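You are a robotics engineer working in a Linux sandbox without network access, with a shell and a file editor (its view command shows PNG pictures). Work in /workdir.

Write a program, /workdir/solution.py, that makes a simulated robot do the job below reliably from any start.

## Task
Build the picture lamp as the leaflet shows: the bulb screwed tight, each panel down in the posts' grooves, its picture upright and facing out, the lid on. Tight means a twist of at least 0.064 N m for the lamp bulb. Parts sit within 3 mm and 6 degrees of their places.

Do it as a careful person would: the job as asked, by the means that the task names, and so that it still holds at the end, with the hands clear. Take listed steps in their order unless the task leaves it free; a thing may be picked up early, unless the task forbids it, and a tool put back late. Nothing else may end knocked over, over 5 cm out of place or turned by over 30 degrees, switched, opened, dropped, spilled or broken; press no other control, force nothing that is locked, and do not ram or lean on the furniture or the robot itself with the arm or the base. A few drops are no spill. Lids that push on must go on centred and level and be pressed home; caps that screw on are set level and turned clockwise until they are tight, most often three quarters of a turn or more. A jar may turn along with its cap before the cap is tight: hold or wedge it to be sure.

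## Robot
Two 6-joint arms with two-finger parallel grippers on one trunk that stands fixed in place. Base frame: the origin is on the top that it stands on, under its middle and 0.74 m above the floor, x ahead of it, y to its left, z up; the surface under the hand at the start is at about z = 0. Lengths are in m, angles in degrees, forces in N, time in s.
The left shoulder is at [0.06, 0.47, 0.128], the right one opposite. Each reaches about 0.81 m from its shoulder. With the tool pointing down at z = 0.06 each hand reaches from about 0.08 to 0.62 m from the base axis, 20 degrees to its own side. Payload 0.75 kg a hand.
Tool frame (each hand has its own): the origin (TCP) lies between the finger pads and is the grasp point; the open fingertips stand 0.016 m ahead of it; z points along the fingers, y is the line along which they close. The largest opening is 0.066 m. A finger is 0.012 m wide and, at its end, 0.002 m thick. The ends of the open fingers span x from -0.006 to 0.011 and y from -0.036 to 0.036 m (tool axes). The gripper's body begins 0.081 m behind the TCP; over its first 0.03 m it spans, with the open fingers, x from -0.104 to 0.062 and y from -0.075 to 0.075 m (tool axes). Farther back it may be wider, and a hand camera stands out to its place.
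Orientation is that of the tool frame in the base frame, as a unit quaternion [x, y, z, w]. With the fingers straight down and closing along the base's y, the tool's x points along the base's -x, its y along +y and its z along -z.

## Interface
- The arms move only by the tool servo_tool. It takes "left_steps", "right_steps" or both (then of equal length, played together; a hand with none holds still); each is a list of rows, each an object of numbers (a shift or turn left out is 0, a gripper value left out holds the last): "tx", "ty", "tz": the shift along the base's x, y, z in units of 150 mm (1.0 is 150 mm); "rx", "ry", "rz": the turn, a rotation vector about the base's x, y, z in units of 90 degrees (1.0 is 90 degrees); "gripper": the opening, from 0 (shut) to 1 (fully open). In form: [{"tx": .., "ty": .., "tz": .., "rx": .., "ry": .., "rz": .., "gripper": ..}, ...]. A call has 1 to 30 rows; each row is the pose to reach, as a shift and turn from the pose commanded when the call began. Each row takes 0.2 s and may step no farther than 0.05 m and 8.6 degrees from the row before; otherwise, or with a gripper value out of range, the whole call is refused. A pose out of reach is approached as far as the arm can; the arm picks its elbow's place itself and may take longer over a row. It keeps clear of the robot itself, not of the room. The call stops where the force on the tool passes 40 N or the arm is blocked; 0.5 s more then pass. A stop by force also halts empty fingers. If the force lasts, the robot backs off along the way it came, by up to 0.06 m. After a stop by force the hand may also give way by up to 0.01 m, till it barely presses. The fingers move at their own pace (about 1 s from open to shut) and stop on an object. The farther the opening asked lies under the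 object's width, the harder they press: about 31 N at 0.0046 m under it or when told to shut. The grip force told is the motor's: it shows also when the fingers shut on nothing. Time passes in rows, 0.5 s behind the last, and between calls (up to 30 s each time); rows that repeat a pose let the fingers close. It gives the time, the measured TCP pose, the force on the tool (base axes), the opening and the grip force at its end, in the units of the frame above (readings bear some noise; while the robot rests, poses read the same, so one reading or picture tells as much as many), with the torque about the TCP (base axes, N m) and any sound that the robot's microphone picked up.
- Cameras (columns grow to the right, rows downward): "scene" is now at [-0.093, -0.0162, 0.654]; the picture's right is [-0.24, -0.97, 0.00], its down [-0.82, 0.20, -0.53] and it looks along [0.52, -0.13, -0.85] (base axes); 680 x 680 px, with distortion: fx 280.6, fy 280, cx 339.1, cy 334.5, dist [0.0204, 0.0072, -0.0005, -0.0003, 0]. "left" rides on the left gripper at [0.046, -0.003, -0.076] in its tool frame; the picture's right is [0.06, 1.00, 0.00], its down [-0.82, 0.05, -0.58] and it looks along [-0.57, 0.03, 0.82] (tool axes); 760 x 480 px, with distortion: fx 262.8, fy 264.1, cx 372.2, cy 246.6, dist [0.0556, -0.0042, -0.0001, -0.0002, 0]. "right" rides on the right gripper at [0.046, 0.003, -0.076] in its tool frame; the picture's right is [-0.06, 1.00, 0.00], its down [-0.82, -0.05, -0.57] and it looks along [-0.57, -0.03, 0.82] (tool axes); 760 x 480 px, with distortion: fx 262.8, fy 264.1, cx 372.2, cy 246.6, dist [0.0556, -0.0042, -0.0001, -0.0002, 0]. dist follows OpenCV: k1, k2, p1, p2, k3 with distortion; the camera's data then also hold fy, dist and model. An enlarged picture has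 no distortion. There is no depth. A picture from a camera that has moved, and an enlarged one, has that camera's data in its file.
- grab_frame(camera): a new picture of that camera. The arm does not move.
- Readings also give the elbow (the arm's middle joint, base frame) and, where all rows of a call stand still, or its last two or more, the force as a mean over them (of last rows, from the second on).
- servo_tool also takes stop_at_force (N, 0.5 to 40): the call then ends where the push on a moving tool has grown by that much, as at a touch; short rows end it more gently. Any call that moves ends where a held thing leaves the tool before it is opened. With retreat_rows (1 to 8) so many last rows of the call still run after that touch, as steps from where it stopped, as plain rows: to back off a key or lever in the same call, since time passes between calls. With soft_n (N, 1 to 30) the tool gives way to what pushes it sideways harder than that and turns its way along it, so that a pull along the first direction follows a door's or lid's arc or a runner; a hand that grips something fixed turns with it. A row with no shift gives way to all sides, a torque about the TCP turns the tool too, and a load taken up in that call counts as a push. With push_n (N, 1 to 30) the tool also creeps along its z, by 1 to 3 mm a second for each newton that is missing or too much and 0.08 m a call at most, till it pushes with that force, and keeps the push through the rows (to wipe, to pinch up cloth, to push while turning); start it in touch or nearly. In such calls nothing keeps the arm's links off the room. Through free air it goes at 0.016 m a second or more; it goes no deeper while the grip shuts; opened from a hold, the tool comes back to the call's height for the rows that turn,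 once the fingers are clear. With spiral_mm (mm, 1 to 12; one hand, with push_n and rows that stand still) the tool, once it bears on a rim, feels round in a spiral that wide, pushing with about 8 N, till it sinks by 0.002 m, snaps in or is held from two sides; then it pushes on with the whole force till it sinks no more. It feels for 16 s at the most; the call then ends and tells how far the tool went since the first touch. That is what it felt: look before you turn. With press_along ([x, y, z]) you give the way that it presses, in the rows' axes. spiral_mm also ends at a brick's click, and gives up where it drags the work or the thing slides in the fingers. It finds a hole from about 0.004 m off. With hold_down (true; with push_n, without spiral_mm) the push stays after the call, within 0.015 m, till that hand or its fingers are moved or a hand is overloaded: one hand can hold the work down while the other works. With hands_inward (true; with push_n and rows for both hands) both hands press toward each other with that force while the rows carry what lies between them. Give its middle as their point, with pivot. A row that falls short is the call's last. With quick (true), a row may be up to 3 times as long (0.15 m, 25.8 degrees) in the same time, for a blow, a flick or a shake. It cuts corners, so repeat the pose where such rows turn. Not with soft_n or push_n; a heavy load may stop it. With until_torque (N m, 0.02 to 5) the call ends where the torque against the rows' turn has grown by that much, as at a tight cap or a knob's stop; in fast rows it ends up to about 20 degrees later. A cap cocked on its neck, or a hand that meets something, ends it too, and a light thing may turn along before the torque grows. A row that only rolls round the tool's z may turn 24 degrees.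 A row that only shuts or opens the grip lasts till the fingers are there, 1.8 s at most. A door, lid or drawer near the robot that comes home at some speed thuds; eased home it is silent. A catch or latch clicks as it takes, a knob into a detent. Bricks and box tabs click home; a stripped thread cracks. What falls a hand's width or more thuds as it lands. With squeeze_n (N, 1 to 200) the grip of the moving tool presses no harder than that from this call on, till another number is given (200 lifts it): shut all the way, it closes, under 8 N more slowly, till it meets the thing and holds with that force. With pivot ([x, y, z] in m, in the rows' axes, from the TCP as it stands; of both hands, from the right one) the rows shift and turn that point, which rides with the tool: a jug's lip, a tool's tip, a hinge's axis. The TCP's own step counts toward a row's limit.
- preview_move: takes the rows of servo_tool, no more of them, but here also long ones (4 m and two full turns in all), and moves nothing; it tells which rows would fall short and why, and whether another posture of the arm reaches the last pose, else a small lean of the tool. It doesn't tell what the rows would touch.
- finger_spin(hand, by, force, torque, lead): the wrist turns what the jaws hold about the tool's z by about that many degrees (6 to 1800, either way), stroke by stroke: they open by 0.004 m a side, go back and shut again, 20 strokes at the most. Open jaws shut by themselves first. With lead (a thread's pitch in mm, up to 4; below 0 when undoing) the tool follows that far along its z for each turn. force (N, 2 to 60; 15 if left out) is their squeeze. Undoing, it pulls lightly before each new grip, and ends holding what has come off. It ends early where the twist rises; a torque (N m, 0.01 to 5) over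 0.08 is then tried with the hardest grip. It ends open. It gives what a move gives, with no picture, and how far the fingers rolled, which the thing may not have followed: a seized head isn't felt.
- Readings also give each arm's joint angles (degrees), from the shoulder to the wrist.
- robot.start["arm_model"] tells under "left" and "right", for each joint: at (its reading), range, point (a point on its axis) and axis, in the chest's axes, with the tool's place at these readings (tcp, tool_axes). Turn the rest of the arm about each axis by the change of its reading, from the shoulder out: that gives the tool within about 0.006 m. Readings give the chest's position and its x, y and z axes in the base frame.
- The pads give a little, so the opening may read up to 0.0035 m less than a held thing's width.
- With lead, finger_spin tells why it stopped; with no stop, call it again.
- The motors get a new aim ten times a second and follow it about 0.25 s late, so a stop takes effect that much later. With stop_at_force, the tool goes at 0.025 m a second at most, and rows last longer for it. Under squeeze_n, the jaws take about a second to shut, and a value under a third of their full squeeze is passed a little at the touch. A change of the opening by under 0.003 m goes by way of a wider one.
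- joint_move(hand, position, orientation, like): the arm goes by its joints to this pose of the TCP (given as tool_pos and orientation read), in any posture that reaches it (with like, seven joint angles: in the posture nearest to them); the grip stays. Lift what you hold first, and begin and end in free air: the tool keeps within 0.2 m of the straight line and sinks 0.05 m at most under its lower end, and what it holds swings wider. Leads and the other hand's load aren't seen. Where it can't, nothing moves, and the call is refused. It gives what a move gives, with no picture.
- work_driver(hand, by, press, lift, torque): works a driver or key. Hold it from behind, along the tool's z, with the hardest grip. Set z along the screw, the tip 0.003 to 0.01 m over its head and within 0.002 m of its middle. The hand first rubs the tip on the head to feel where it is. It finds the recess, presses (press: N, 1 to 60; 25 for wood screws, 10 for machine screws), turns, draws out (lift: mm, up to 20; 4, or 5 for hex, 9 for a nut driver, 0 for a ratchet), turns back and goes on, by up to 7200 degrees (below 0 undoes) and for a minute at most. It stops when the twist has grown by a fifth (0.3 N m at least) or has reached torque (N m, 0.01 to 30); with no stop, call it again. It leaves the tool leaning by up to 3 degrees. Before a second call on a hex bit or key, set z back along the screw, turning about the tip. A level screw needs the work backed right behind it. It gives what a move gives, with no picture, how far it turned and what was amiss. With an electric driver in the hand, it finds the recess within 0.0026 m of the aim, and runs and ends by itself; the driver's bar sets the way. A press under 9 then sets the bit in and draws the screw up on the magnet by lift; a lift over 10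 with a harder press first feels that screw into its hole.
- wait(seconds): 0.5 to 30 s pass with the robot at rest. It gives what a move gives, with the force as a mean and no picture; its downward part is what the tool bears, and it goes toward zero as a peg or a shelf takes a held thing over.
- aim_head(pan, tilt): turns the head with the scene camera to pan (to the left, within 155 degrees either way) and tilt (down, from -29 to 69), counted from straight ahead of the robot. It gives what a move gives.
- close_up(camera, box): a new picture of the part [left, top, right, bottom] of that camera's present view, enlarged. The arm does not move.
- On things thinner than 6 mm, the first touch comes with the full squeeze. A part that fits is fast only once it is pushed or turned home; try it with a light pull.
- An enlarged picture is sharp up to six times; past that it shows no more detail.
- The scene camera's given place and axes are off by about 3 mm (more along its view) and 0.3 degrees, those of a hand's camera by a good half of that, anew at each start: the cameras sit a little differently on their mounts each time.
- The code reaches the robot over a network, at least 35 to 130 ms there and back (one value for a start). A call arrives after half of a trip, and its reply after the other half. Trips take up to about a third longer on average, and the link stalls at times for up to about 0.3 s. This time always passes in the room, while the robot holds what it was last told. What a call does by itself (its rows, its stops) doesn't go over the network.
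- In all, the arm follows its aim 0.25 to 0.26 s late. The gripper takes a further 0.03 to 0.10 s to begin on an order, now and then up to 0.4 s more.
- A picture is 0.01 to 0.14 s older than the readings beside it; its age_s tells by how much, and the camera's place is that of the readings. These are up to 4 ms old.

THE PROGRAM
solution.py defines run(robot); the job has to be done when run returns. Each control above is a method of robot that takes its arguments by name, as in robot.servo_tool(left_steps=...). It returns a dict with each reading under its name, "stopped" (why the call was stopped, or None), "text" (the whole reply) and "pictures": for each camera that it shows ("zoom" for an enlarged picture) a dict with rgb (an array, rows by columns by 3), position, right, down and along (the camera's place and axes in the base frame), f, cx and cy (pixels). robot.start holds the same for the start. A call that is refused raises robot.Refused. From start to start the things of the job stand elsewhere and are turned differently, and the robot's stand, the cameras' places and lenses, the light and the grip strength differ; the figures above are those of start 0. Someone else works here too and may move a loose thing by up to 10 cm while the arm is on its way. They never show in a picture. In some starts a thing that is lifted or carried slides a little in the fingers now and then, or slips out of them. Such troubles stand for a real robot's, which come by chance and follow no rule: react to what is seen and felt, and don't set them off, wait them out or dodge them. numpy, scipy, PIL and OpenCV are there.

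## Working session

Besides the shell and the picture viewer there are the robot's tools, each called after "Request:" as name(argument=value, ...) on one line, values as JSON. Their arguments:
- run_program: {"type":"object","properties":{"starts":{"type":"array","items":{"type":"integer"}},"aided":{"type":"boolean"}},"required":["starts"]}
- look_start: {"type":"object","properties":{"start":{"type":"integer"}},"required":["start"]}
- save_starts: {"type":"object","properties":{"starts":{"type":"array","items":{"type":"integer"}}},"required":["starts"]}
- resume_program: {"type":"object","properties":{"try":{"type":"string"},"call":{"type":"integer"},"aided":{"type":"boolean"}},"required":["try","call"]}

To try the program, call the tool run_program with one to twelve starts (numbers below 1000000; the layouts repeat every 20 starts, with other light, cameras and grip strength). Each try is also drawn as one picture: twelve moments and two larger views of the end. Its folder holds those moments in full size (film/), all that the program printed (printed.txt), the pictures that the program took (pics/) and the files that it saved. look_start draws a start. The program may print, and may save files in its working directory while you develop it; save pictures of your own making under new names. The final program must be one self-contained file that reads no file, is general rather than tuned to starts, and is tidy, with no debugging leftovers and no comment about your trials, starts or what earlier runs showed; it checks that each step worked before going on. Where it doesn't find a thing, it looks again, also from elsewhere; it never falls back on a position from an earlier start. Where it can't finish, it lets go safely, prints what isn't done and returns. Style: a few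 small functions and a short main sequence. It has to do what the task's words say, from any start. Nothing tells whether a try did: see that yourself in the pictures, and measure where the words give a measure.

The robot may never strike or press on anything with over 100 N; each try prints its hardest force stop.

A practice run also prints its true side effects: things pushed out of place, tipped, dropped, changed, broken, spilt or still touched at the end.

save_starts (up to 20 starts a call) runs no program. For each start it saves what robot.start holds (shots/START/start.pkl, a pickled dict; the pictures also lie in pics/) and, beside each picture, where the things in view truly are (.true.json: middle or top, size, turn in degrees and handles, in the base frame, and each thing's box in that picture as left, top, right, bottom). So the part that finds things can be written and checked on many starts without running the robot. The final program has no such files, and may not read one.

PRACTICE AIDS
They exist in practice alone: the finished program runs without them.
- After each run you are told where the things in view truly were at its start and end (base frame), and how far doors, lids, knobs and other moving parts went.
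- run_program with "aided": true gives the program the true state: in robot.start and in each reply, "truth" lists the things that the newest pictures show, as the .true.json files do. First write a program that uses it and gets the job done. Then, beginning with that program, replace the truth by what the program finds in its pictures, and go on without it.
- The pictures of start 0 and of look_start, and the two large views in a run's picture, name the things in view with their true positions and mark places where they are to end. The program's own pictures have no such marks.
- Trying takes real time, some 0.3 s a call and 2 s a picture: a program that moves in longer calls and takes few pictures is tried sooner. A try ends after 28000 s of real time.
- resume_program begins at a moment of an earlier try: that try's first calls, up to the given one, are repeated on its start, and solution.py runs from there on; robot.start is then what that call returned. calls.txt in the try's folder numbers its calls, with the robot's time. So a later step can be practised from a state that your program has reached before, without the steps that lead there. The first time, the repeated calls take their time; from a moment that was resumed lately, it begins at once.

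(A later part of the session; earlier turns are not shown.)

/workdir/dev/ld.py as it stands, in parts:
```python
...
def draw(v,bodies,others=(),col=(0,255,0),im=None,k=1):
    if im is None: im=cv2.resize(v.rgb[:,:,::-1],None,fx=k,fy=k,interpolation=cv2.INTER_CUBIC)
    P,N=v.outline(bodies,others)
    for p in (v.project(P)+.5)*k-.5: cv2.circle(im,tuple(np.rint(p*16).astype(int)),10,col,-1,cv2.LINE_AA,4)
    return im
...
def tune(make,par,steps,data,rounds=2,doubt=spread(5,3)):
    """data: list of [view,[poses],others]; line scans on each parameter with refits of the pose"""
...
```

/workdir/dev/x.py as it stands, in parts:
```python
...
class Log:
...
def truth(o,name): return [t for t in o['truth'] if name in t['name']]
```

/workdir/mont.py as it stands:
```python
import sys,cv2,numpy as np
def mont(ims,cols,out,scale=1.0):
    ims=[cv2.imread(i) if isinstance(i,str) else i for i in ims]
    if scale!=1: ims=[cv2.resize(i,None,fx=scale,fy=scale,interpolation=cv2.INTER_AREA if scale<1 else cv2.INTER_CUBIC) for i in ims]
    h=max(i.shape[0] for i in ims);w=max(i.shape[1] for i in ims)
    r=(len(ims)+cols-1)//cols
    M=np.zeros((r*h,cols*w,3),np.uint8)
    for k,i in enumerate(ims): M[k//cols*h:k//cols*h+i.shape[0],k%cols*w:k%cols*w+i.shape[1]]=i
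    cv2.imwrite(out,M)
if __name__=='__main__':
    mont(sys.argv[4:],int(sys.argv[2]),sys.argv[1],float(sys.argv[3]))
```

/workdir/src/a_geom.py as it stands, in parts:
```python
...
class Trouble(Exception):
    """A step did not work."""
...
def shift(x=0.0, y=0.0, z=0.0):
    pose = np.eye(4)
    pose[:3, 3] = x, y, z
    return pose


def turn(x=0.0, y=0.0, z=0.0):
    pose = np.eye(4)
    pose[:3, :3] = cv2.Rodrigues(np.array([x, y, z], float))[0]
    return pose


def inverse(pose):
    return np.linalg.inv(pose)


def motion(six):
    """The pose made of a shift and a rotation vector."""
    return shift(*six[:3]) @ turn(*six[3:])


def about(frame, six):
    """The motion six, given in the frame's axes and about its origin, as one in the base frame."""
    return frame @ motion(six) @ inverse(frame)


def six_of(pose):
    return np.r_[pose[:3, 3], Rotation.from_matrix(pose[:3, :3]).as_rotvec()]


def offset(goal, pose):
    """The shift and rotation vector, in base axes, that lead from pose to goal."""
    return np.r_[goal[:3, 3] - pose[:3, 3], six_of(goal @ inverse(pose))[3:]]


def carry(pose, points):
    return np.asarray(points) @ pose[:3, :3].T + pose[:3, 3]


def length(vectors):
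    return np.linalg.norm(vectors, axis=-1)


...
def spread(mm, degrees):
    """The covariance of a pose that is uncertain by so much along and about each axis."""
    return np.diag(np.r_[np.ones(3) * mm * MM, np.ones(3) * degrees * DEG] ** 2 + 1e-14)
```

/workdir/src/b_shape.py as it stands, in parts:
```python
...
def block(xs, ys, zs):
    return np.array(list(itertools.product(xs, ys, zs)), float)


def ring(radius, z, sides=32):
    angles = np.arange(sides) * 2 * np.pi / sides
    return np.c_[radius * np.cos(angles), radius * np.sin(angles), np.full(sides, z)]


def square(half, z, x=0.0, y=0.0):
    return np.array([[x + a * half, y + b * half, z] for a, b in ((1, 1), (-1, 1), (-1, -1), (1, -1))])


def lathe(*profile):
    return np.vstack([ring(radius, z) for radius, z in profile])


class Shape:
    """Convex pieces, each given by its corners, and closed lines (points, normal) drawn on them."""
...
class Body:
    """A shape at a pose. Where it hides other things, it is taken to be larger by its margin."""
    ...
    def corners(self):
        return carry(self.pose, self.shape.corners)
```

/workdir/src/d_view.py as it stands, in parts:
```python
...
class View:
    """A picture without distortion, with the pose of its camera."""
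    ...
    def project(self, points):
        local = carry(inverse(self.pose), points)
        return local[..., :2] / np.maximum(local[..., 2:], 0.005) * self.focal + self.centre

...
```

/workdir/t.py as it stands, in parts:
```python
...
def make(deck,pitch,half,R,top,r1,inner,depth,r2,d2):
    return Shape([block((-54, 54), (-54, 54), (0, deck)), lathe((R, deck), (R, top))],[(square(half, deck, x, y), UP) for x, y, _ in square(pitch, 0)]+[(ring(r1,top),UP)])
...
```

View /workdir/v/a.png

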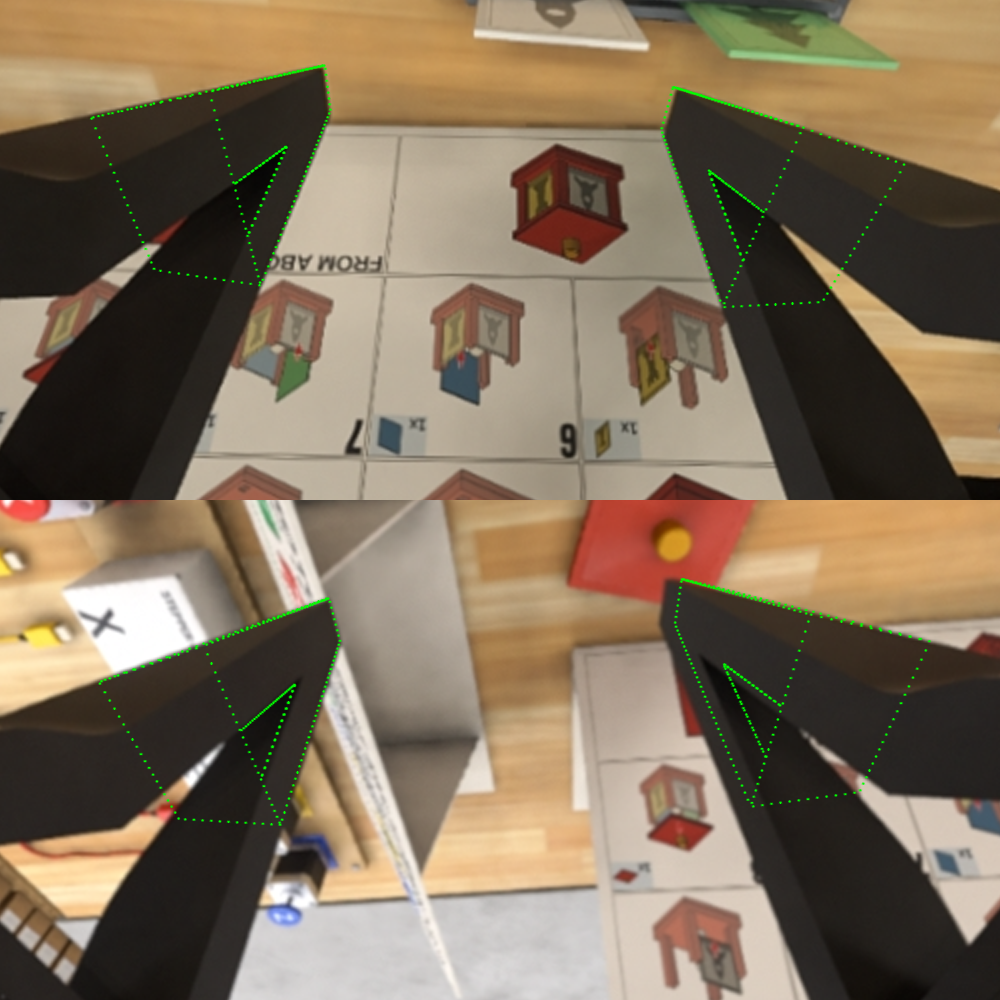

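```bash
cd /workdir; cat > src/c_kit.py <<'E'
UP = (0, 0, 1)
DECK, PITCH = 25.5, 40
BASE = Shape([block((-54, 54), (-54, 54), (0, DECK)), lathe((13, DECK), (13, 44))],
             [(square(6.33, DECK, x, y), UP) for x, y, _ in square(PITCH, 0)] + [(ring(8.83, 44), UP)])
FINGER = Shape([np.vstack([block((-0.9, 8.3), (0, 0.6), (17,)), block((-13.5, 32.3), (0,), (-58,)),
                           block((-10, 24.8), (25,), (-58,))])],
               [(np.array([[4.6, 0, -6.6], [1.2, 0, -24], [4.6, 0, -6.6], [9.3, 0, -24]]), (0, -1, 0))])


E
cat > src/e_arm.py <<'E'
# ---------------------------------------------------------------- the arms

UPPER_ARM, FOREARM, HAND = np.array([0.05955, 0, 0.3]), 0.3, 0.1997
WIDEST = 0.066
DOWN = turn(y=np.pi)
WAIST, SHOULDER, WRIST, ROLL = 0, 1, 4, 5
ROW_KEYS = ("tx", "ty", "tz", "rx", "ry", "rz")
ROW_UNITS = np.array([0.15] * 3 + [QUARTER] * 3)
LOCAL_ERROR = spread(1.2, 0.25)


def close_up(robot, camera, view, points, border):
    """An enlarged picture of the points, as they would show in the view."""
    pixels = view.project(points)
    low = np.clip(pixels.min(0) - border, 0, view.size - 40)
    high = np.clip(pixels.max(0) + border, low + 40, view.size)
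    return View(robot.close_up(camera=camera, box=[int(edge) for edge in (*low, *high)])["pictures"]["zoom"])


class Arm:
    """One arm: its kinematics, the lag of its soft joints, and how far its readings are from the truth."""

    def __init__(self, robot, side):
        self.robot, self.side = robot, side
        model = robot.start["arm_model"][side]
        self.shoulder = np.add(model["point"][1], robot.start["chest position"]).round(3)
        self.limits = np.radians(model["range"])[[0, 1, 3, 4, 5, 6]]
        self.home = shift(0.26, 0.77 * self.shoulder[1], 0.3) @ DOWN
        # Offsets of the six joints, an error of the arm's stand and a last error that holds only nearby.
        self.errors, self.doubt = np.zeros(18), np.zeros((18, 18))
        self.doubt[:6, :6] = np.diag(np.radians([1.3, 0.8, 0.8, 2.5, 2, 2.5]) ** 2)
        self.doubt[6:12, 6:12], self.doubt[12:, 12:] = spread(3, [0.15, 0.15, 0.4]), LOCAL_ERROR
        self.joints, self.aim, self.held, self.way = None, None, None, np.zeros(6)
        self.read(robot.start)
        self.lens = View(robot.start["pictures"][side])
        self.mount = inverse(self.forward(self.joints)) @ self.lens.pose
        fit = self.lens.fit(self.fingers(), [], self.lens.pose, spread(2, 0.1), 6 * MM, tries=40)
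        self.mount = inverse(self.pose()) @ inverse(fit.move) @ self.lens.pose

    def forward(self, joints):
        waist, shoulder, elbow, twist, wrist, roll = joints
        return (shift(*self.shoulder) @ turn(z=waist) @ turn(y=shoulder) @ shift(*UPPER_ARM)
                @ turn(y=elbow - QUARTER) @ shift(FOREARM) @ turn(twist) @ turn(y=wrist) @ turn(roll)
                @ shift(HAND) @ turn(y=QUARTER))

    def backward(self, pose):
        """The joint angles at which the tool reads as this pose; not numbers if it is out of reach."""
        x, y, z = pose[:3, 3] - HAND * pose[:3, 2] - self.shoulder
        upper, span, bend = length(UPPER_ARM), length([x, y, z]), np.arctan2(UPPER_ARM[0], UPPER_ARM[2])
        if not 0.05 < span < upper + FOREARM:
            return np.full(6, np.nan)
        waist = np.arctan2(y, x)
        elbow = np.arccos((span ** 2 - upper ** 2 - FOREARM ** 2) / (2 * upper * FOREARM)) + bend
        shoulder = np.arccos(z / span) - np.arccos((span ** 2 + upper ** 2 - FOREARM ** 2) / (2 * span * upper)) - bend
        rest = inverse(turn(z=waist) @ turn(y=shoulder + elbow - QUARTER)) @ pose @ turn(y=-QUARTER)
        return np.array([waist, shoulder, elbow, np.arctan2(rest[1, 0], -rest[2, 0]),
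                         np.arccos(np.clip(rest[0, 0], -1, 1)), np.arctan2(rest[0, 1], rest[0, 2])])

    def pose(self, joints=None, errors=None):
        """Where the tool truly is at these readings."""
        joints = self.joints if joints is None else joints
        errors = self.errors if errors is None else errors
        return motion(errors[6:12]) @ self.forward(joints + errors[:6]) @ motion(errors[12:])

    def joints_for(self, pose):
        errors = self.errors
        return self.backward(inverse(motion(errors[6:12])) @ pose @ inverse(motion(errors[12:]))) - errors[:6]

    def room(self, joints):
        """The angle left to the nearest joint limit, a stretched elbow or a straight wrist."""
        if np.isnan(joints).any():
            return -1.0
        return min(*(joints - self.limits[:, 0]), *(self.limits[:, 1] - joints),
                   joints[2] - 27 * DEG, joints[WRIST] - 12 * DEG, 110 * DEG - abs(joints[3]))

    @staticmethod
    def lag(joints):
        """How far each joint sags under the arm's weight, and how far friction keeps it behind."""
        lever = length(UPPER_ARM) * np.sin(joints[1] + 0.196) + FOREARM * np.sin(joints[1] + joints[2])
        return (np.radians([0, 3.35 * lever - 0.25, 0.43, 0, 0, 0]),
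                np.radians([0.15, 1.8 * lever + 0.33, 0.48, 0.18, 0.2, 0.2]))

    def read(self, reply):
        pose = shift(*reply[self.side + "_tool_pos"])
        pose[:3, :3] = Rotation.from_quat(reply[self.side + "_orientation"]).as_matrix()
        joints = self.backward(pose)
        if self.joints is not None:
            keep = np.r_[np.ones(12), np.full(6, np.exp(-length(joints - self.joints) / 2))]
            self.errors, self.doubt = self.errors * keep, self.doubt * np.outer(keep, keep)
            self.doubt[12:, 12:] += LOCAL_ERROR * (1.01 - keep[-1] ** 2)
        self.joints, self.gap, self.reply = joints, reply[self.side + "_finger_gap"], reply
        return reply

    def restate(self, joints):
        """Goes to these joint angles by an absolute order, after which the commanded pose is known."""
        self.aim, self.way = joints - self.lag(joints)[0], np.zeros(6)
        pose = self.forward(self.aim)
        self.read(self.robot.joint_move(hand=self.side, position=pose[:3, 3].tolist(),
                                        orientation=Rotation.from_matrix(pose[:3, :3]).as_quat().tolist()))

    def send(self, aims, gap=None, **options):
        """Plays rows of commanded joint angles."""
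        for first in range(0, len(aims), 30):
            batch, start = aims[first:first + 30], self.forward(self.aim)
            rows = [dict(zip(ROW_KEYS, (offset(self.forward(aim), start) / ROW_UNITS).tolist())) for aim in batch]
            if gap is not None:
                rows[0]["gripper"] = float(min(gap / WIDEST, 1))
            reply = self.read(self.robot.servo_tool(**{self.side + "_steps": rows}, **options))
            self.aim = batch[-1]
            if reply["stopped"]:
                self.aim = self.joints - self.lag(self.joints)[0]
                raise Trouble(f"the {self.side} arm was stopped: {reply['stopped']}")

    def follow(self, path, gap=None, rest=True):
        """Leads each joint along the path by its lag; at rest, no joint is left straining against friction."""
        aims, last = [], self.joints
        for joints in path:
            sag, friction = self.lag(joints)
            self.way = np.clip(self.way + (joints - last) / (0.15 * DEG), -1, 1)
            aims.append(joints - sag + friction * self.way)
            last = joints
        if rest:
            aims += [aims[-1]] * 2 + [last - sag]
            self.way = np.zeros(6)
        self.send(aims, gap)

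    def line(self, goal, step, start=None):
        """Joint angles along the straight way to the goal."""
        start = self.pose() if start is None else start
        way = offset(goal, start)
        count = int(max(length(way[:3]) / step, length(way[3:]) / (5 * DEG))) + 1
        path = [self.joints_for(shift(*way[:3] * part) @ about(shift(*start[:3, 3]), np.r_[0, 0, 0, way[3:] * part]) @ start)
                for part in np.arange(1, count + 1) / count]
        if min(map(self.room, path)) < -4 * DEG:
            raise Trouble(f"the {self.side} arm does not reach there")
        return path

    def swing(self, start, end):
        """Joint angles from start to end, evenly and with a soft beginning and end."""
        poses = [self.forward(start + (end - start) * part) for part in np.linspace(0, 1, 9)]
        ways = np.array([offset(b, a) for a, b in zip(poses, poses[1:])])
        count = int(8 * max(length(ways[:, :3]).max() / 0.03, length(ways[:, 3:]).max() / (7 * DEG))) + 1
        parts = np.cumsum([0.4] + [1] * count + [0.4])
        return [start + (end - start) * part for part in parts / parts[-1]]

    def move(self, goal, step=0.012, gap=None):
        self.follow(self.line(goal, step), gap)

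    def grip(self, gap, **options):
        self.send([self.aim] * 2, gap, **options)

    def fingers(self, pose=None, gap=None):
        pose, gap = self.pose() if pose is None else pose, self.gap if gap is None else gap
        return [Body("finger", FINGER, pose @ np.diag([1, side, 1, 1]) @ shift(y=gap / 2), 1.5 * MM) for side in (1, -1)]

    def pose_doubt(self):
        """How the true pose hangs on the errors, and its covariance, in the tool's axes."""
        back = inverse(self.pose())
        slopes = np.array([six_of(back @ self.pose(errors=self.errors + 1e-5 * axis)) for axis in np.eye(18)]).T / 1e-5
        return slopes, slopes @ self.doubt @ slopes.T

    def look(self, points, border=12):
        """An enlarged picture of the points from this hand's camera."""
        self.lens.pose = self.pose() @ self.mount
        view = close_up(self.robot, self.side, self.lens, points, border)
        view.pose = self.lens.pose
        return view

    def learn(self, view, fit):
        """Takes in a fit of things whose poses are known: their seeming motion is the hand's error."""
        slopes, doubt = self.pose_doubt()
        gain = self.doubt @ slopes.T @ inverse(doubt)
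        self.errors = self.errors + gain @ six_of(inverse(motion(fit.six)))
        self.doubt = self.doubt - gain @ (doubt - inverse(inverse(doubt) + fit.knowledge)) @ gain.T
        view.pose = inverse(fit.move) @ view.pose
        self.errors[12:] = six_of(motion(self.errors[12:]) @ inverse(self.pose() @ self.mount @ inverse(self.mount)) @ view.pose @ inverse(self.mount))


E
cat > dev/ex.py <<'E'
# shared by exploration runs: loads src and the logging wrapper
import sys; sys.path.insert(0,'/workdir/dev')
from ld import *
from x import Log,truth
VIEWS=[]
def keep(tag,v,**k):
    VIEWS.append(dict(tag=tag,rgb=v.rgb,pose=v.pose,focal=v.focal,centre=v.centre,**k)); pickle.dump(VIEWS,open('views.pkl','wb'))
def tpose(t): return shift(*t['centre'][:2],t['foot_top_z'][0])@turn(z=t['yaw']*DEG)
def goto(a,T,gap=None): a.follow(a.swing(a.joints,a.joints_for(T)),gap)
def locate(a,bodies,tries=12,reach=.01,border=12,tag='',pts=None,others=()):
    v=a.look(np.vstack([b.corners() for b in bodies]) if pts is None else pts,border)
    f=v.fit(bodies,a.fingers()+list(others),a.pose(),a.pose_doubt()[1],reach,.8*MM if reach<.015 else 2*MM,tries); a.learn(v,f)
    print(tag,a.side,'found %.2f'%f.found,f.six*U,'off',a.errors[:6]/DEG); return v
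E
cat >> dev/ld.py <<'E'
def loadviews(d):
    out=[]
    for k in pickle.load(open(d+'/views.pkl','rb')):
        v=View(dict(position=k['pose'][:3,3],right=k['pose'][:3,0],down=k['pose'][:3,1],along=k['pose'][:3,2],f=k['focal'][0],fy=k['focal'][1],cx=k['centre'][0],cy=k['centre'][1],rgb=k['rgb'])); v.k=k; out.append(v)
    return out
E
cat > solution.py <<'E'
import sys; sys.path.insert(0,'/workdir/dev')
from ex import *
def run(robot):
    r=Log(robot); A={h:Arm(r,h) for h in('left','right')}
    for a in A.values(): a.restate(a.joints_for(a.home))
    o=r.grab_frame(camera='scene'); sv=View(o['pictures']['scene'])
    base=Body('base',BASE,tpose(truth(o,'lamp base')[0]))
    for t in o['truth']:
        if any(w in t['name'] for w in('lamp','post','panel')):
            keep('scene '+t['name'],close_up(r,'scene',sv,np.array([t['centre']]),40),T=tpose(t))
    a=A['right']; B=base.pose[:3,3]
    for yaw,z in((0,.15),(90,.17),(160,.13),(40,.13)):
        goto(a,shift(B[0],B[1],z)@turn(z=yaw*DEG)@shift(-.02)@DOWN); locate(a,[base],40 if yaw==0 else 12,.04 if yaw==0 else .012,35 if yaw==0 else 12)
    def aimat(P,yaw,tilt,dist):
        # the camera looks at P from a distance, with the tool tilted
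        T=turn(z=yaw*DEG)@DOWN@turn(y=-tilt*DEG); d=np.array([-.3,0,.954])
        return shift(*(P-carry(T,a.mount[:3,3]+d*dist)))@T
    def tour(name,i,views,size):
        t=truth(o,name)[i]; P=np.array(t['centre'])
        for yaw,tilt,dist in views:
            T=aimat(P,yaw,tilt,dist); print(name,T[:3,3],a.room(a.joints_for(T))/DEG)
            if a.room(a.joints_for(T))<0 or T[2,3]<.13: continue
            goto(a,T); print(offset(a.pose(),T)*U); keep(name,a.look(P+block(*[(-s,s) for s in size])),T=tpose(t))
    tour('post',2,[(0,0,.165),(90,-17,.16),(60,25,.24),(150,25,.24)],[.012,.012,.05])
    tour('bulb',0,[(0,0,.19),(60,30,.28)],[.015,.015,.035])
    tour('lid',0,[(0,0,.2),(60,30,.3)],[.06,.06,.02])
    goto(a,a.home); a=A['left']
    for yaw,z in((0,.15),(-90,.16)):
        goto(a,shift(B[0],B[1],z)@turn(z=yaw*DEG)@shift(-.02)@DOWN); locate(a,[base],40 if yaw==0 else 12,.04 if yaw==0 else .012,35 if yaw==0 else 12)
    tour('blue',0,[(0,20,.24),(-90,0,.175),(-90,25,.25),(-170,10,.2)],[.015,.05,.045])
E
```

```text
(no output)
```

Request:
run_program(starts=[0], aided=true)

```text
start 0: the program ran to its end; ended at 84 s after 49 calls; force stops 0; side effects: none; picture: runs/008_start0/film.png
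truly, at the start (base frame, m): lamp base middle [0.173, -0.069, 0.022], turned 137.0 degrees; corner post middle [0.24, -0.182, 0.053], turned 90.0 degrees; corner post middle [0.24, -0.229, 0.053], turned 90.0 degrees; corner post middle [0.24, -0.276, 0.053], turned 0.0 degrees; corner post middle [0.24, -0.323, 0.053], turned -90.0 degrees; white picture panel middle [0.371, 0.06, 0.044], turned -90.0 degrees; yellow picture panel middle [0.241, 0.165, 0.044], turned -90.0 degrees; blue picture panel middle [0.241, 0.06, 0.044], turned -90.0 degrees; green picture panel middle [0.371, 0.165, 0.044], turned -90.0 degrees; lamp lid middle [0.367, -0.341, 0.021], turned -120.0 degrees; lamp bulb middle [0.333, -0.193, 0.033], turned -163.0 degrees; leaflet middle [0.554, -0.013, 0.133], turned -86.0 degrees; wiring chart middle [0.47, -0.496, 0.098], turned 0.0 degrees; sun gear middle [0.32, 0.395, 0.028], turned -90.0 degrees; gearbox crank middle [0.41, 0.4, 0.016], turned -20.0 degrees; shaft cap middle [0.24, 0.405, 0.006], turned 0.0 degrees
truly, at the end (base frame, m): lamp base middle [0.173, -0.069, 0.022], turned 137.0 degrees; corner post middle [0.24, -0.182, 0.053], turned 90.0 degrees; corner post middle [0.24, -0.229, 0.053], turned 90.0 degrees; corner post middle [0.24, -0.276, 0.053], turned 0.0 degrees; corner post middle [0.24, -0.323, 0.053], turned -90.0 degrees; white picture panel middle [0.371, 0.06, 0.044], turned -90.0 degrees; yellow picture panel middle [0.241, 0.165, 0.044], turned -90.0 degrees; blue picture panel middle [0.241, 0.06, 0.044], turned -90.0 degrees; green picture panel middle [0.371, 0.165, 0.044], turned -90.0 degrees; lamp lid middle [0.367, -0.341, 0.021], turned -120.0 degrees; lamp bulb middle [0.333, -0.193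, 0.033], turned -163.0 degrees; leaflet middle [0.554, -0.013, 0.133], turned -86.0 degrees; wiring chart middle [0.463, -0.494, 0.098], turned 8.0 degrees; sun gear middle [0.32, 0.395, 0.028], turned -90.0 degrees; shaft cap middle [0.24, 0.405, 0.006], turned 0.0 degrees; gearbox crank middle [0.41, 0.4, 0.016], turned -20.0 degrees
 right found 0.86 [-4.7592 -4.1255 -2.869   1.2185 -1.3634 -2.9346] off [-0.0846  0.1812  0.0951  1.6288 -1.1349  2.4247]
 right found 0.87 [-0.2148 -1.4163 -0.2004 -0.1883  0.1622 -0.0821] off [-0.0186  0.0825  0.1946  1.5766 -1.2664  2.4901]
 right found 0.82 [-0.073  -0.585   0.0152 -0.0731 -0.2441  0.0486] off [-0.0044  0.0758  0.2353  1.4897 -1.3749  2.4725]
 right found 0.86 [ 0.1304  0.1732 -0.0032 -0.1383 -0.1704 -0.0297] off [-0.0183  0.0961  0.2228  1.506  -1.3182  2.4741]
post [ 0.2356 -0.2806  0.1372] 53.338572302582634
[ 1.275   0.1258  0.648   0.0481 -0.1554 -0.0077]
post [ 0.2446 -0.2555  0.1298] 41.53164266043548
post [ 0.1989 -0.3564  0.1828] 37.715472282895384
[ 1.1199 -0.184   0.3059 -0.1813  0.0784  0.0036]
post [ 0.3204 -0.3171  0.1828] 29.8330559015779
[ 0.222  -0.5487 -0.4132 -0.0505  0.0164  0.0392]
bulb [ 0.3211 -0.1976  0.141 ] 49.93246889131998
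[ 0.0073  0.3394 -0.6898 -0.0936  0.1926  0.2012]
bulb [ 0.2717 -0.3084  0.1815] 44.23438662141012
[ 1.0908  0.1932 -0.2997 -0.0769  0.0415 -0.002 ]
lid [ 0.3521 -0.3456  0.1386] 52.69532583754613
[ 1.5387 -0.3388 -0.0336 -0.1164 -0.0634  0.016 ]
lid [ 0.2983 -0.4692  0.183 ] 48.469398456935764
[ 0.3269 -0.7334  0.3407 -0.4687  0.0393  0.0875]
 left found 0.89 [-2.0893  2.4209  2.5615 -1.2067 -1.4498  1.2378] off [ 0.3306 -0.1968 -0.1336 -1.6261 -0.5933 -1.1091]
 left found 0.90 [-1.2976  0.9067 -0.1734  0.586  -0.4392 -0.0797] off [ 0.1713 -0.2554 -0.0296 -1.1553 -0.5801 -1.1218]
blue [0.1646 0.0631 0.1801] 45.43911195817822
[-0.1028 -0.137   0.1531 -0.2174 -0.1192 -0.1572]
blue [0.2441 0.0657 0.136 ] 46.68804954614345
[ 0.1523 -0.3252  0.484  -0.0204 -0.0802 -0.0306]
blue [0.2441 0.1547 0.1803] 45.95726796034463
[ 0.3144 -0.9982 -0.6468  0.2725  0.018   0.1534]
blue [0.2742 0.0627 0.1558] 36.7657136940001
[ 1.0712 -0.5063  0.8675 -0.0112 -0.1644 -0.027 ]
```

```bash
cd /workdir; cat > t2.py <<'E'
import sys; sys.path.insert(0,'dev')
from ld import *
V=loadviews('runs/008_start0'); print([(i,v.k['tag']) for i,v in enumerate(V)])
mont([v.rgb[:,:,::-1] for v in V if v.k['tag'] in('post','bulb')]+[V[17].rgb[:,:,::-1]],2,'v/a.png')
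E
python3 t2.py
```

```text
[(0, 'scene lamp base'), (1, 'scene corner post'), (2, 'scene corner post'), (3, 'scene corner post'), (4, 'scene corner post'), (5, 'scene white picture panel'), (6, 'scene yellow picture panel'), (7, 'scene blue picture panel'), (8, 'scene green picture panel'), (9, 'scene lamp lid'), (10, 'scene lamp bulb'), (11, 'post'), (12, 'post'), (13, 'post'), (14, 'bulb'), (15, 'bulb'), (16, 'lid'), (17, 'lid'), (18, 'blue'), (19, 'blue'), (20, 'blue'), (21, 'blue')]
```

View /workdir/v/a.png

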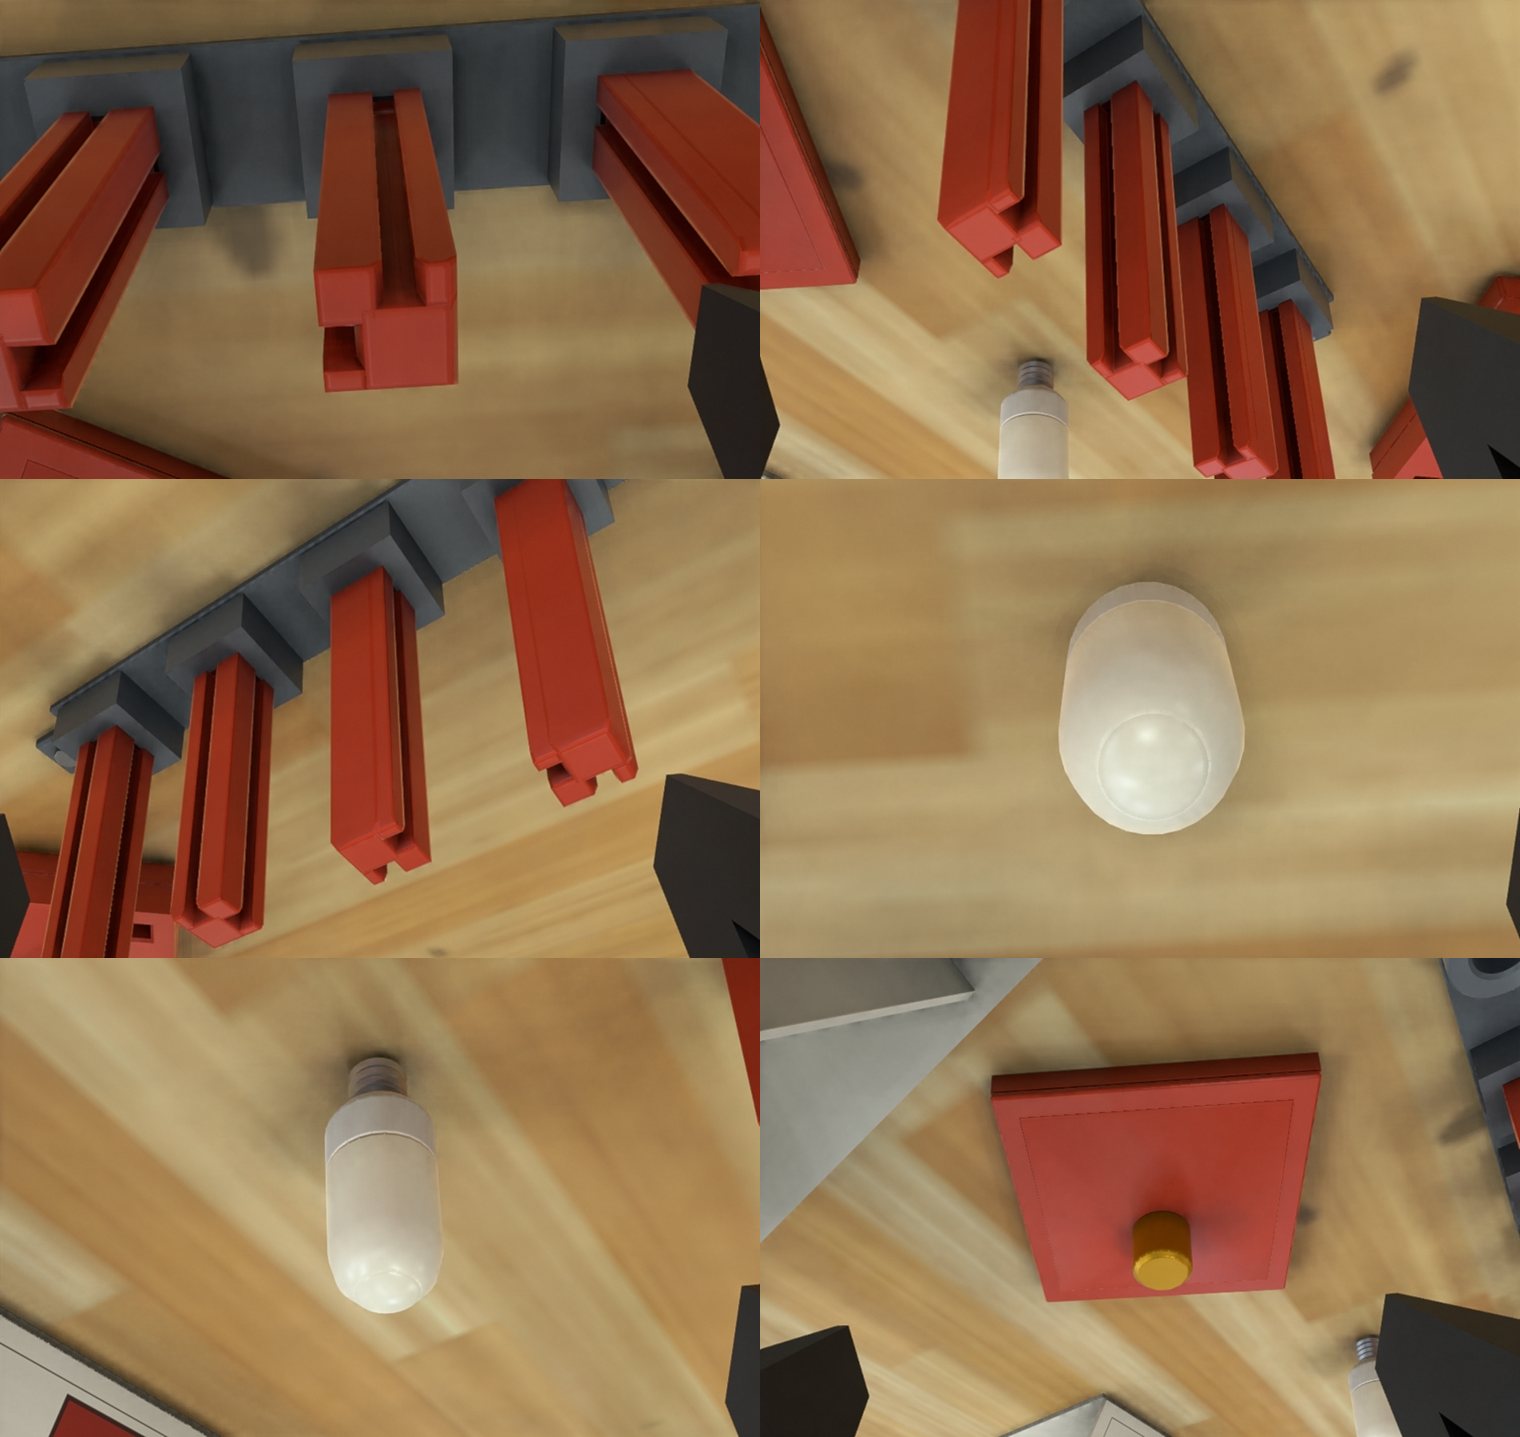

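```bash
cd /workdir; cat > t2.py <<'E'
import sys; sys.path.insert(0,'dev')
from ld import *
V=loadviews('runs/008_start0')
mont([V[i].rgb[:,:,::-1] for i in(18,19,20,21)],2,'v/a.png',.8)
E
python3 t2.py
```

```text
(no output)
```

View /workdir/v/a.png

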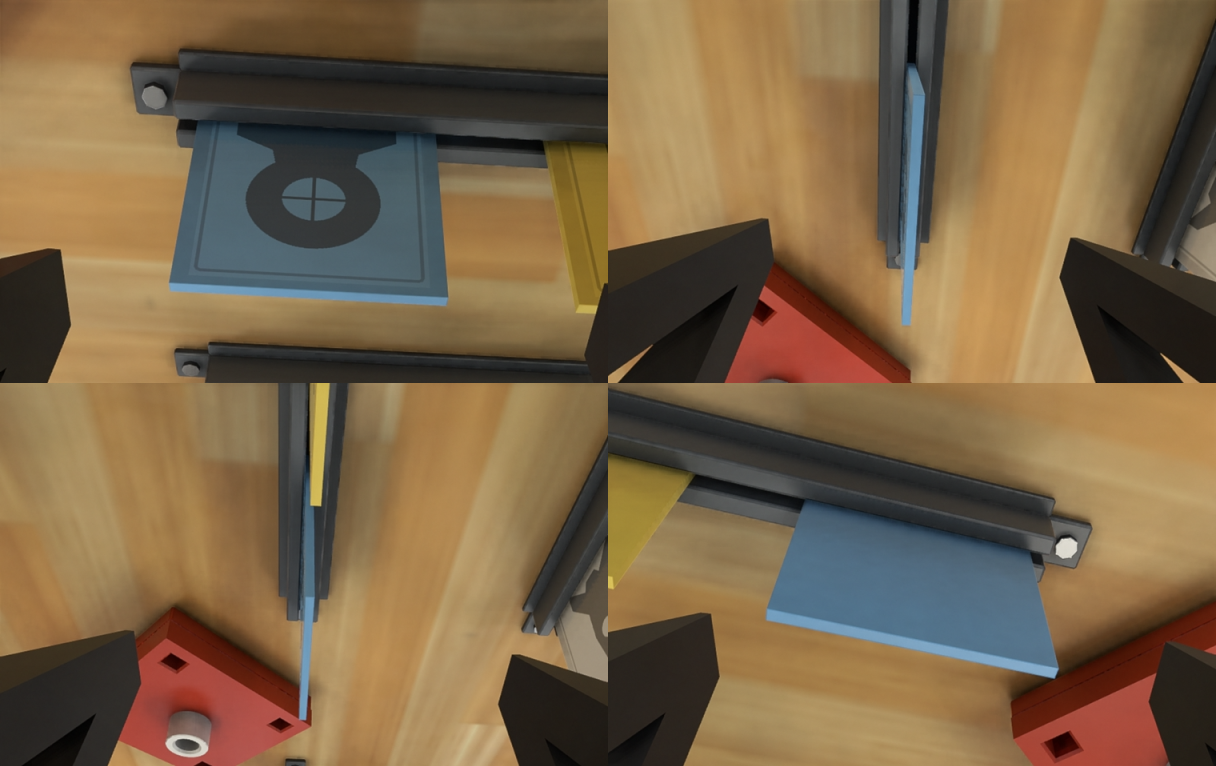

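```bash
cd /workdir; cat > t2.py <<'E'
import sys; sys.path.insert(0,'dev')
from ld import *
V=loadviews('runs/008_start0')
def bevelled(half,b,zs): return np.vstack([block((-half+b,half-b),(-half,half),zs),block((-half,half),(-half+b,half-b),zs)])
def post(h,b,g,w1,w2,t1,t2,top):
    mouth=np.array([[-8,t1,top],[g,t1,top],[g,t2,top],[-8,t2,top]]); groove=np.array([[-8,w1,14],[-8,w1,93],[-8,w2,93],[-8,w2,14]])
    return Shape([bevelled(h,b,(14,top))],[(mouth,UP),(mouth[:,[1,0,2]],UP),(groove,(-1,0,0)),(groove[:,[1,0,2]],(0,-1,0))])
def bulb(r0,z0,z1,R,z2,r3,z3,r4,z4,r5,zc):
    return Shape([lathe((r0-1,0),(r0,1.5),(r0,z0)),lathe((r0,z0),(R,z1),(R,z2),(r3,z3),(r4,z4),(r5,65))])
def lid(h,z0,zp,R,b,top):
    return Shape([block((-h,h),(-h,h),(0,z0)),lathe((R,zp),(R,top-b),(R-b,top))])
def holder(h,z): return Shape([block((-h,h),(-h,h),(-2,z))])
ims=[]
def go(make,par,steps,idx,others=lambda T:[],poses=None):
    sh=make(**par); data=[]
    for i in idx:
        v=V[i]
        for T in poses or [v.k['T']]:
            db=spread([5,5,.5],[.3,.3,1]); f=v.fit([Body('x',sh,T)],others(T),T,db,.01)
            if f.points>100: data.append([v,[f.move@T],others(f.move@T),spread([5,5,.05],[.1,.1,1])]); print(i,round(f.found,2),f.six*U)
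    tune(make,par,steps,data,rounds=3); sh=make(**par)
    for i in idx[-1:]:
        im=None
        for D in data:
            if D[0] is V[i]: im=draw(D[0],[Body('x',sh,D[1][0])],D[2],im=im)
        ims.append(im)
H=holder(14,19)
PP=dict(h=8,b=.4,g=-3.2,w1=0,w2=4,t1=-.7,t2=4.7,top=95.8)
go(post,PP,dict(h=.1,b=.15,g=.3,w1=.2,w2=.2,t1=.2,t2=.2),[2,3,12,13,11],lambda T:[Body('h',H,T)],[V[i].k['T'] for i in(1,2,3,4)])
go(holder,dict(h=14,z=19),dict(h=.7,z=1.5),[2,11,13],lambda T:[Body('h',post(**PP),T)],[V[i].k['T'] for i in(1,2,3,4)])
go(bulb,dict(r0=6.8,z0=16,z1=21,R=12.1,z2=53,r3=10.5,z3=58.5,r4=7,z4=63,r5=2.5,zc=30),dict(r0=.2,z1=1,R=.15,z2=1,r3=.3,r4=.4,r5=.5),[10,12,14,15])
go(lid,dict(h=53,z0=12,zp=24,R=9,b=1.5,top=42),dict(z0=1,zp=1,R=.3,b=.4),[9,16,17])
mont(ims,2,'v/a.png')
E
OMP_NUM_THREADS=1 python3 t2.py | grep -v "^[0-9]* 0.[0-9]* \[" 
```

```text
{'h': 8.04, 'b': 0.39, 'g': -3.03, 'w1': 0.02, 'w2': 3.6, 't1': -0.86, 't2': 4.3, 'top': 95.8} 0.774
{'h': 8.01, 'b': 0.34, 'g': -3.03, 'w1': -0.09, 'w2': 3.48, 't1': -0.96, 't2': 4.26, 'top': 95.8} 0.794
{'h': 7.98, 'b': 0.29, 'g': -3.02, 'w1': -0.15, 'w2': 3.44, 't1': -0.79, 't2': 4.09, 'top': 95.8} 0.803Traceback (most recent call last):
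  File "/workdir/t2.py", line 30, in <module>
    go(holder,dict(h=14,z=19),dict(h=.7,z=1.5),[2,11,13],lambda T:[Body('h',post(**PP),T)],[V[i].k['T'] for i in(1,2,3,4)])
    ~~^^^^^^^^^^^^^^^^^^^^^^^^^^^^^^^^^^^^^^^^^^^^^^^^^^^^^^^^^^^^^^^^^^^^^^^^^^^^^^^^^^^^^^^^^^^^^^^^^^^^^^^^^^^^^^^^^^^^^
  File "/workdir/t2.py", line 19, in go
    db=spread([5,5,.5],[.3,.3,1]); f=v.fit([Body('x',sh,T)],others(T),T,db,.01)
                                     ~~~~~^^^^^^^^^^^^^^^^^^^^^^^^^^^^^^^^^^^^^
  File "/workdir/src/d_view.py", line 141, in fit
    fits = [self.refine(bodies, others, frame, doubt, six, wide * scale) for six in starts for wide in (1, 2.5)]
            ~~~~~~~~~~~^^^^^^^^^^^^^^^^^^^^^^^^^^^^^^^^^^^^^^^^^^^^^^^^^
  File "/workdir/src/d_view.py", line 122, in refine
    points, normals = self.outline([body.at(move @ body.pose) for body in bodies], others)
                      ~~~~~~~~~~~~^^^^^^^^^^^^^^^^^^^^^^^^^^^^^^^^^^^^^^^^^^^^^^^^^^^^^^^^
  File "/workdir/src/d_view.py", line 53, in outline
    points, along = body.shape.outline(carry(inverse(body.pose), self.pose[:3, 3]), step)
                    ~~~~~~~~~~~~~~~~~~^^^^^^^^^^^^^^^^^^^^^^^^^^^^^^^^^^^^^^^^^^^^^^^^^^^
  File "/workdir/src/b_shape.py", line 51, in outline
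    along = (way / sizes[:, None])[edge]
            ~~~~~~~~~~~~~~~~~~~~~~^^^^^^
IndexError: index 9 is out of bounds for axis 0 with size 9
```

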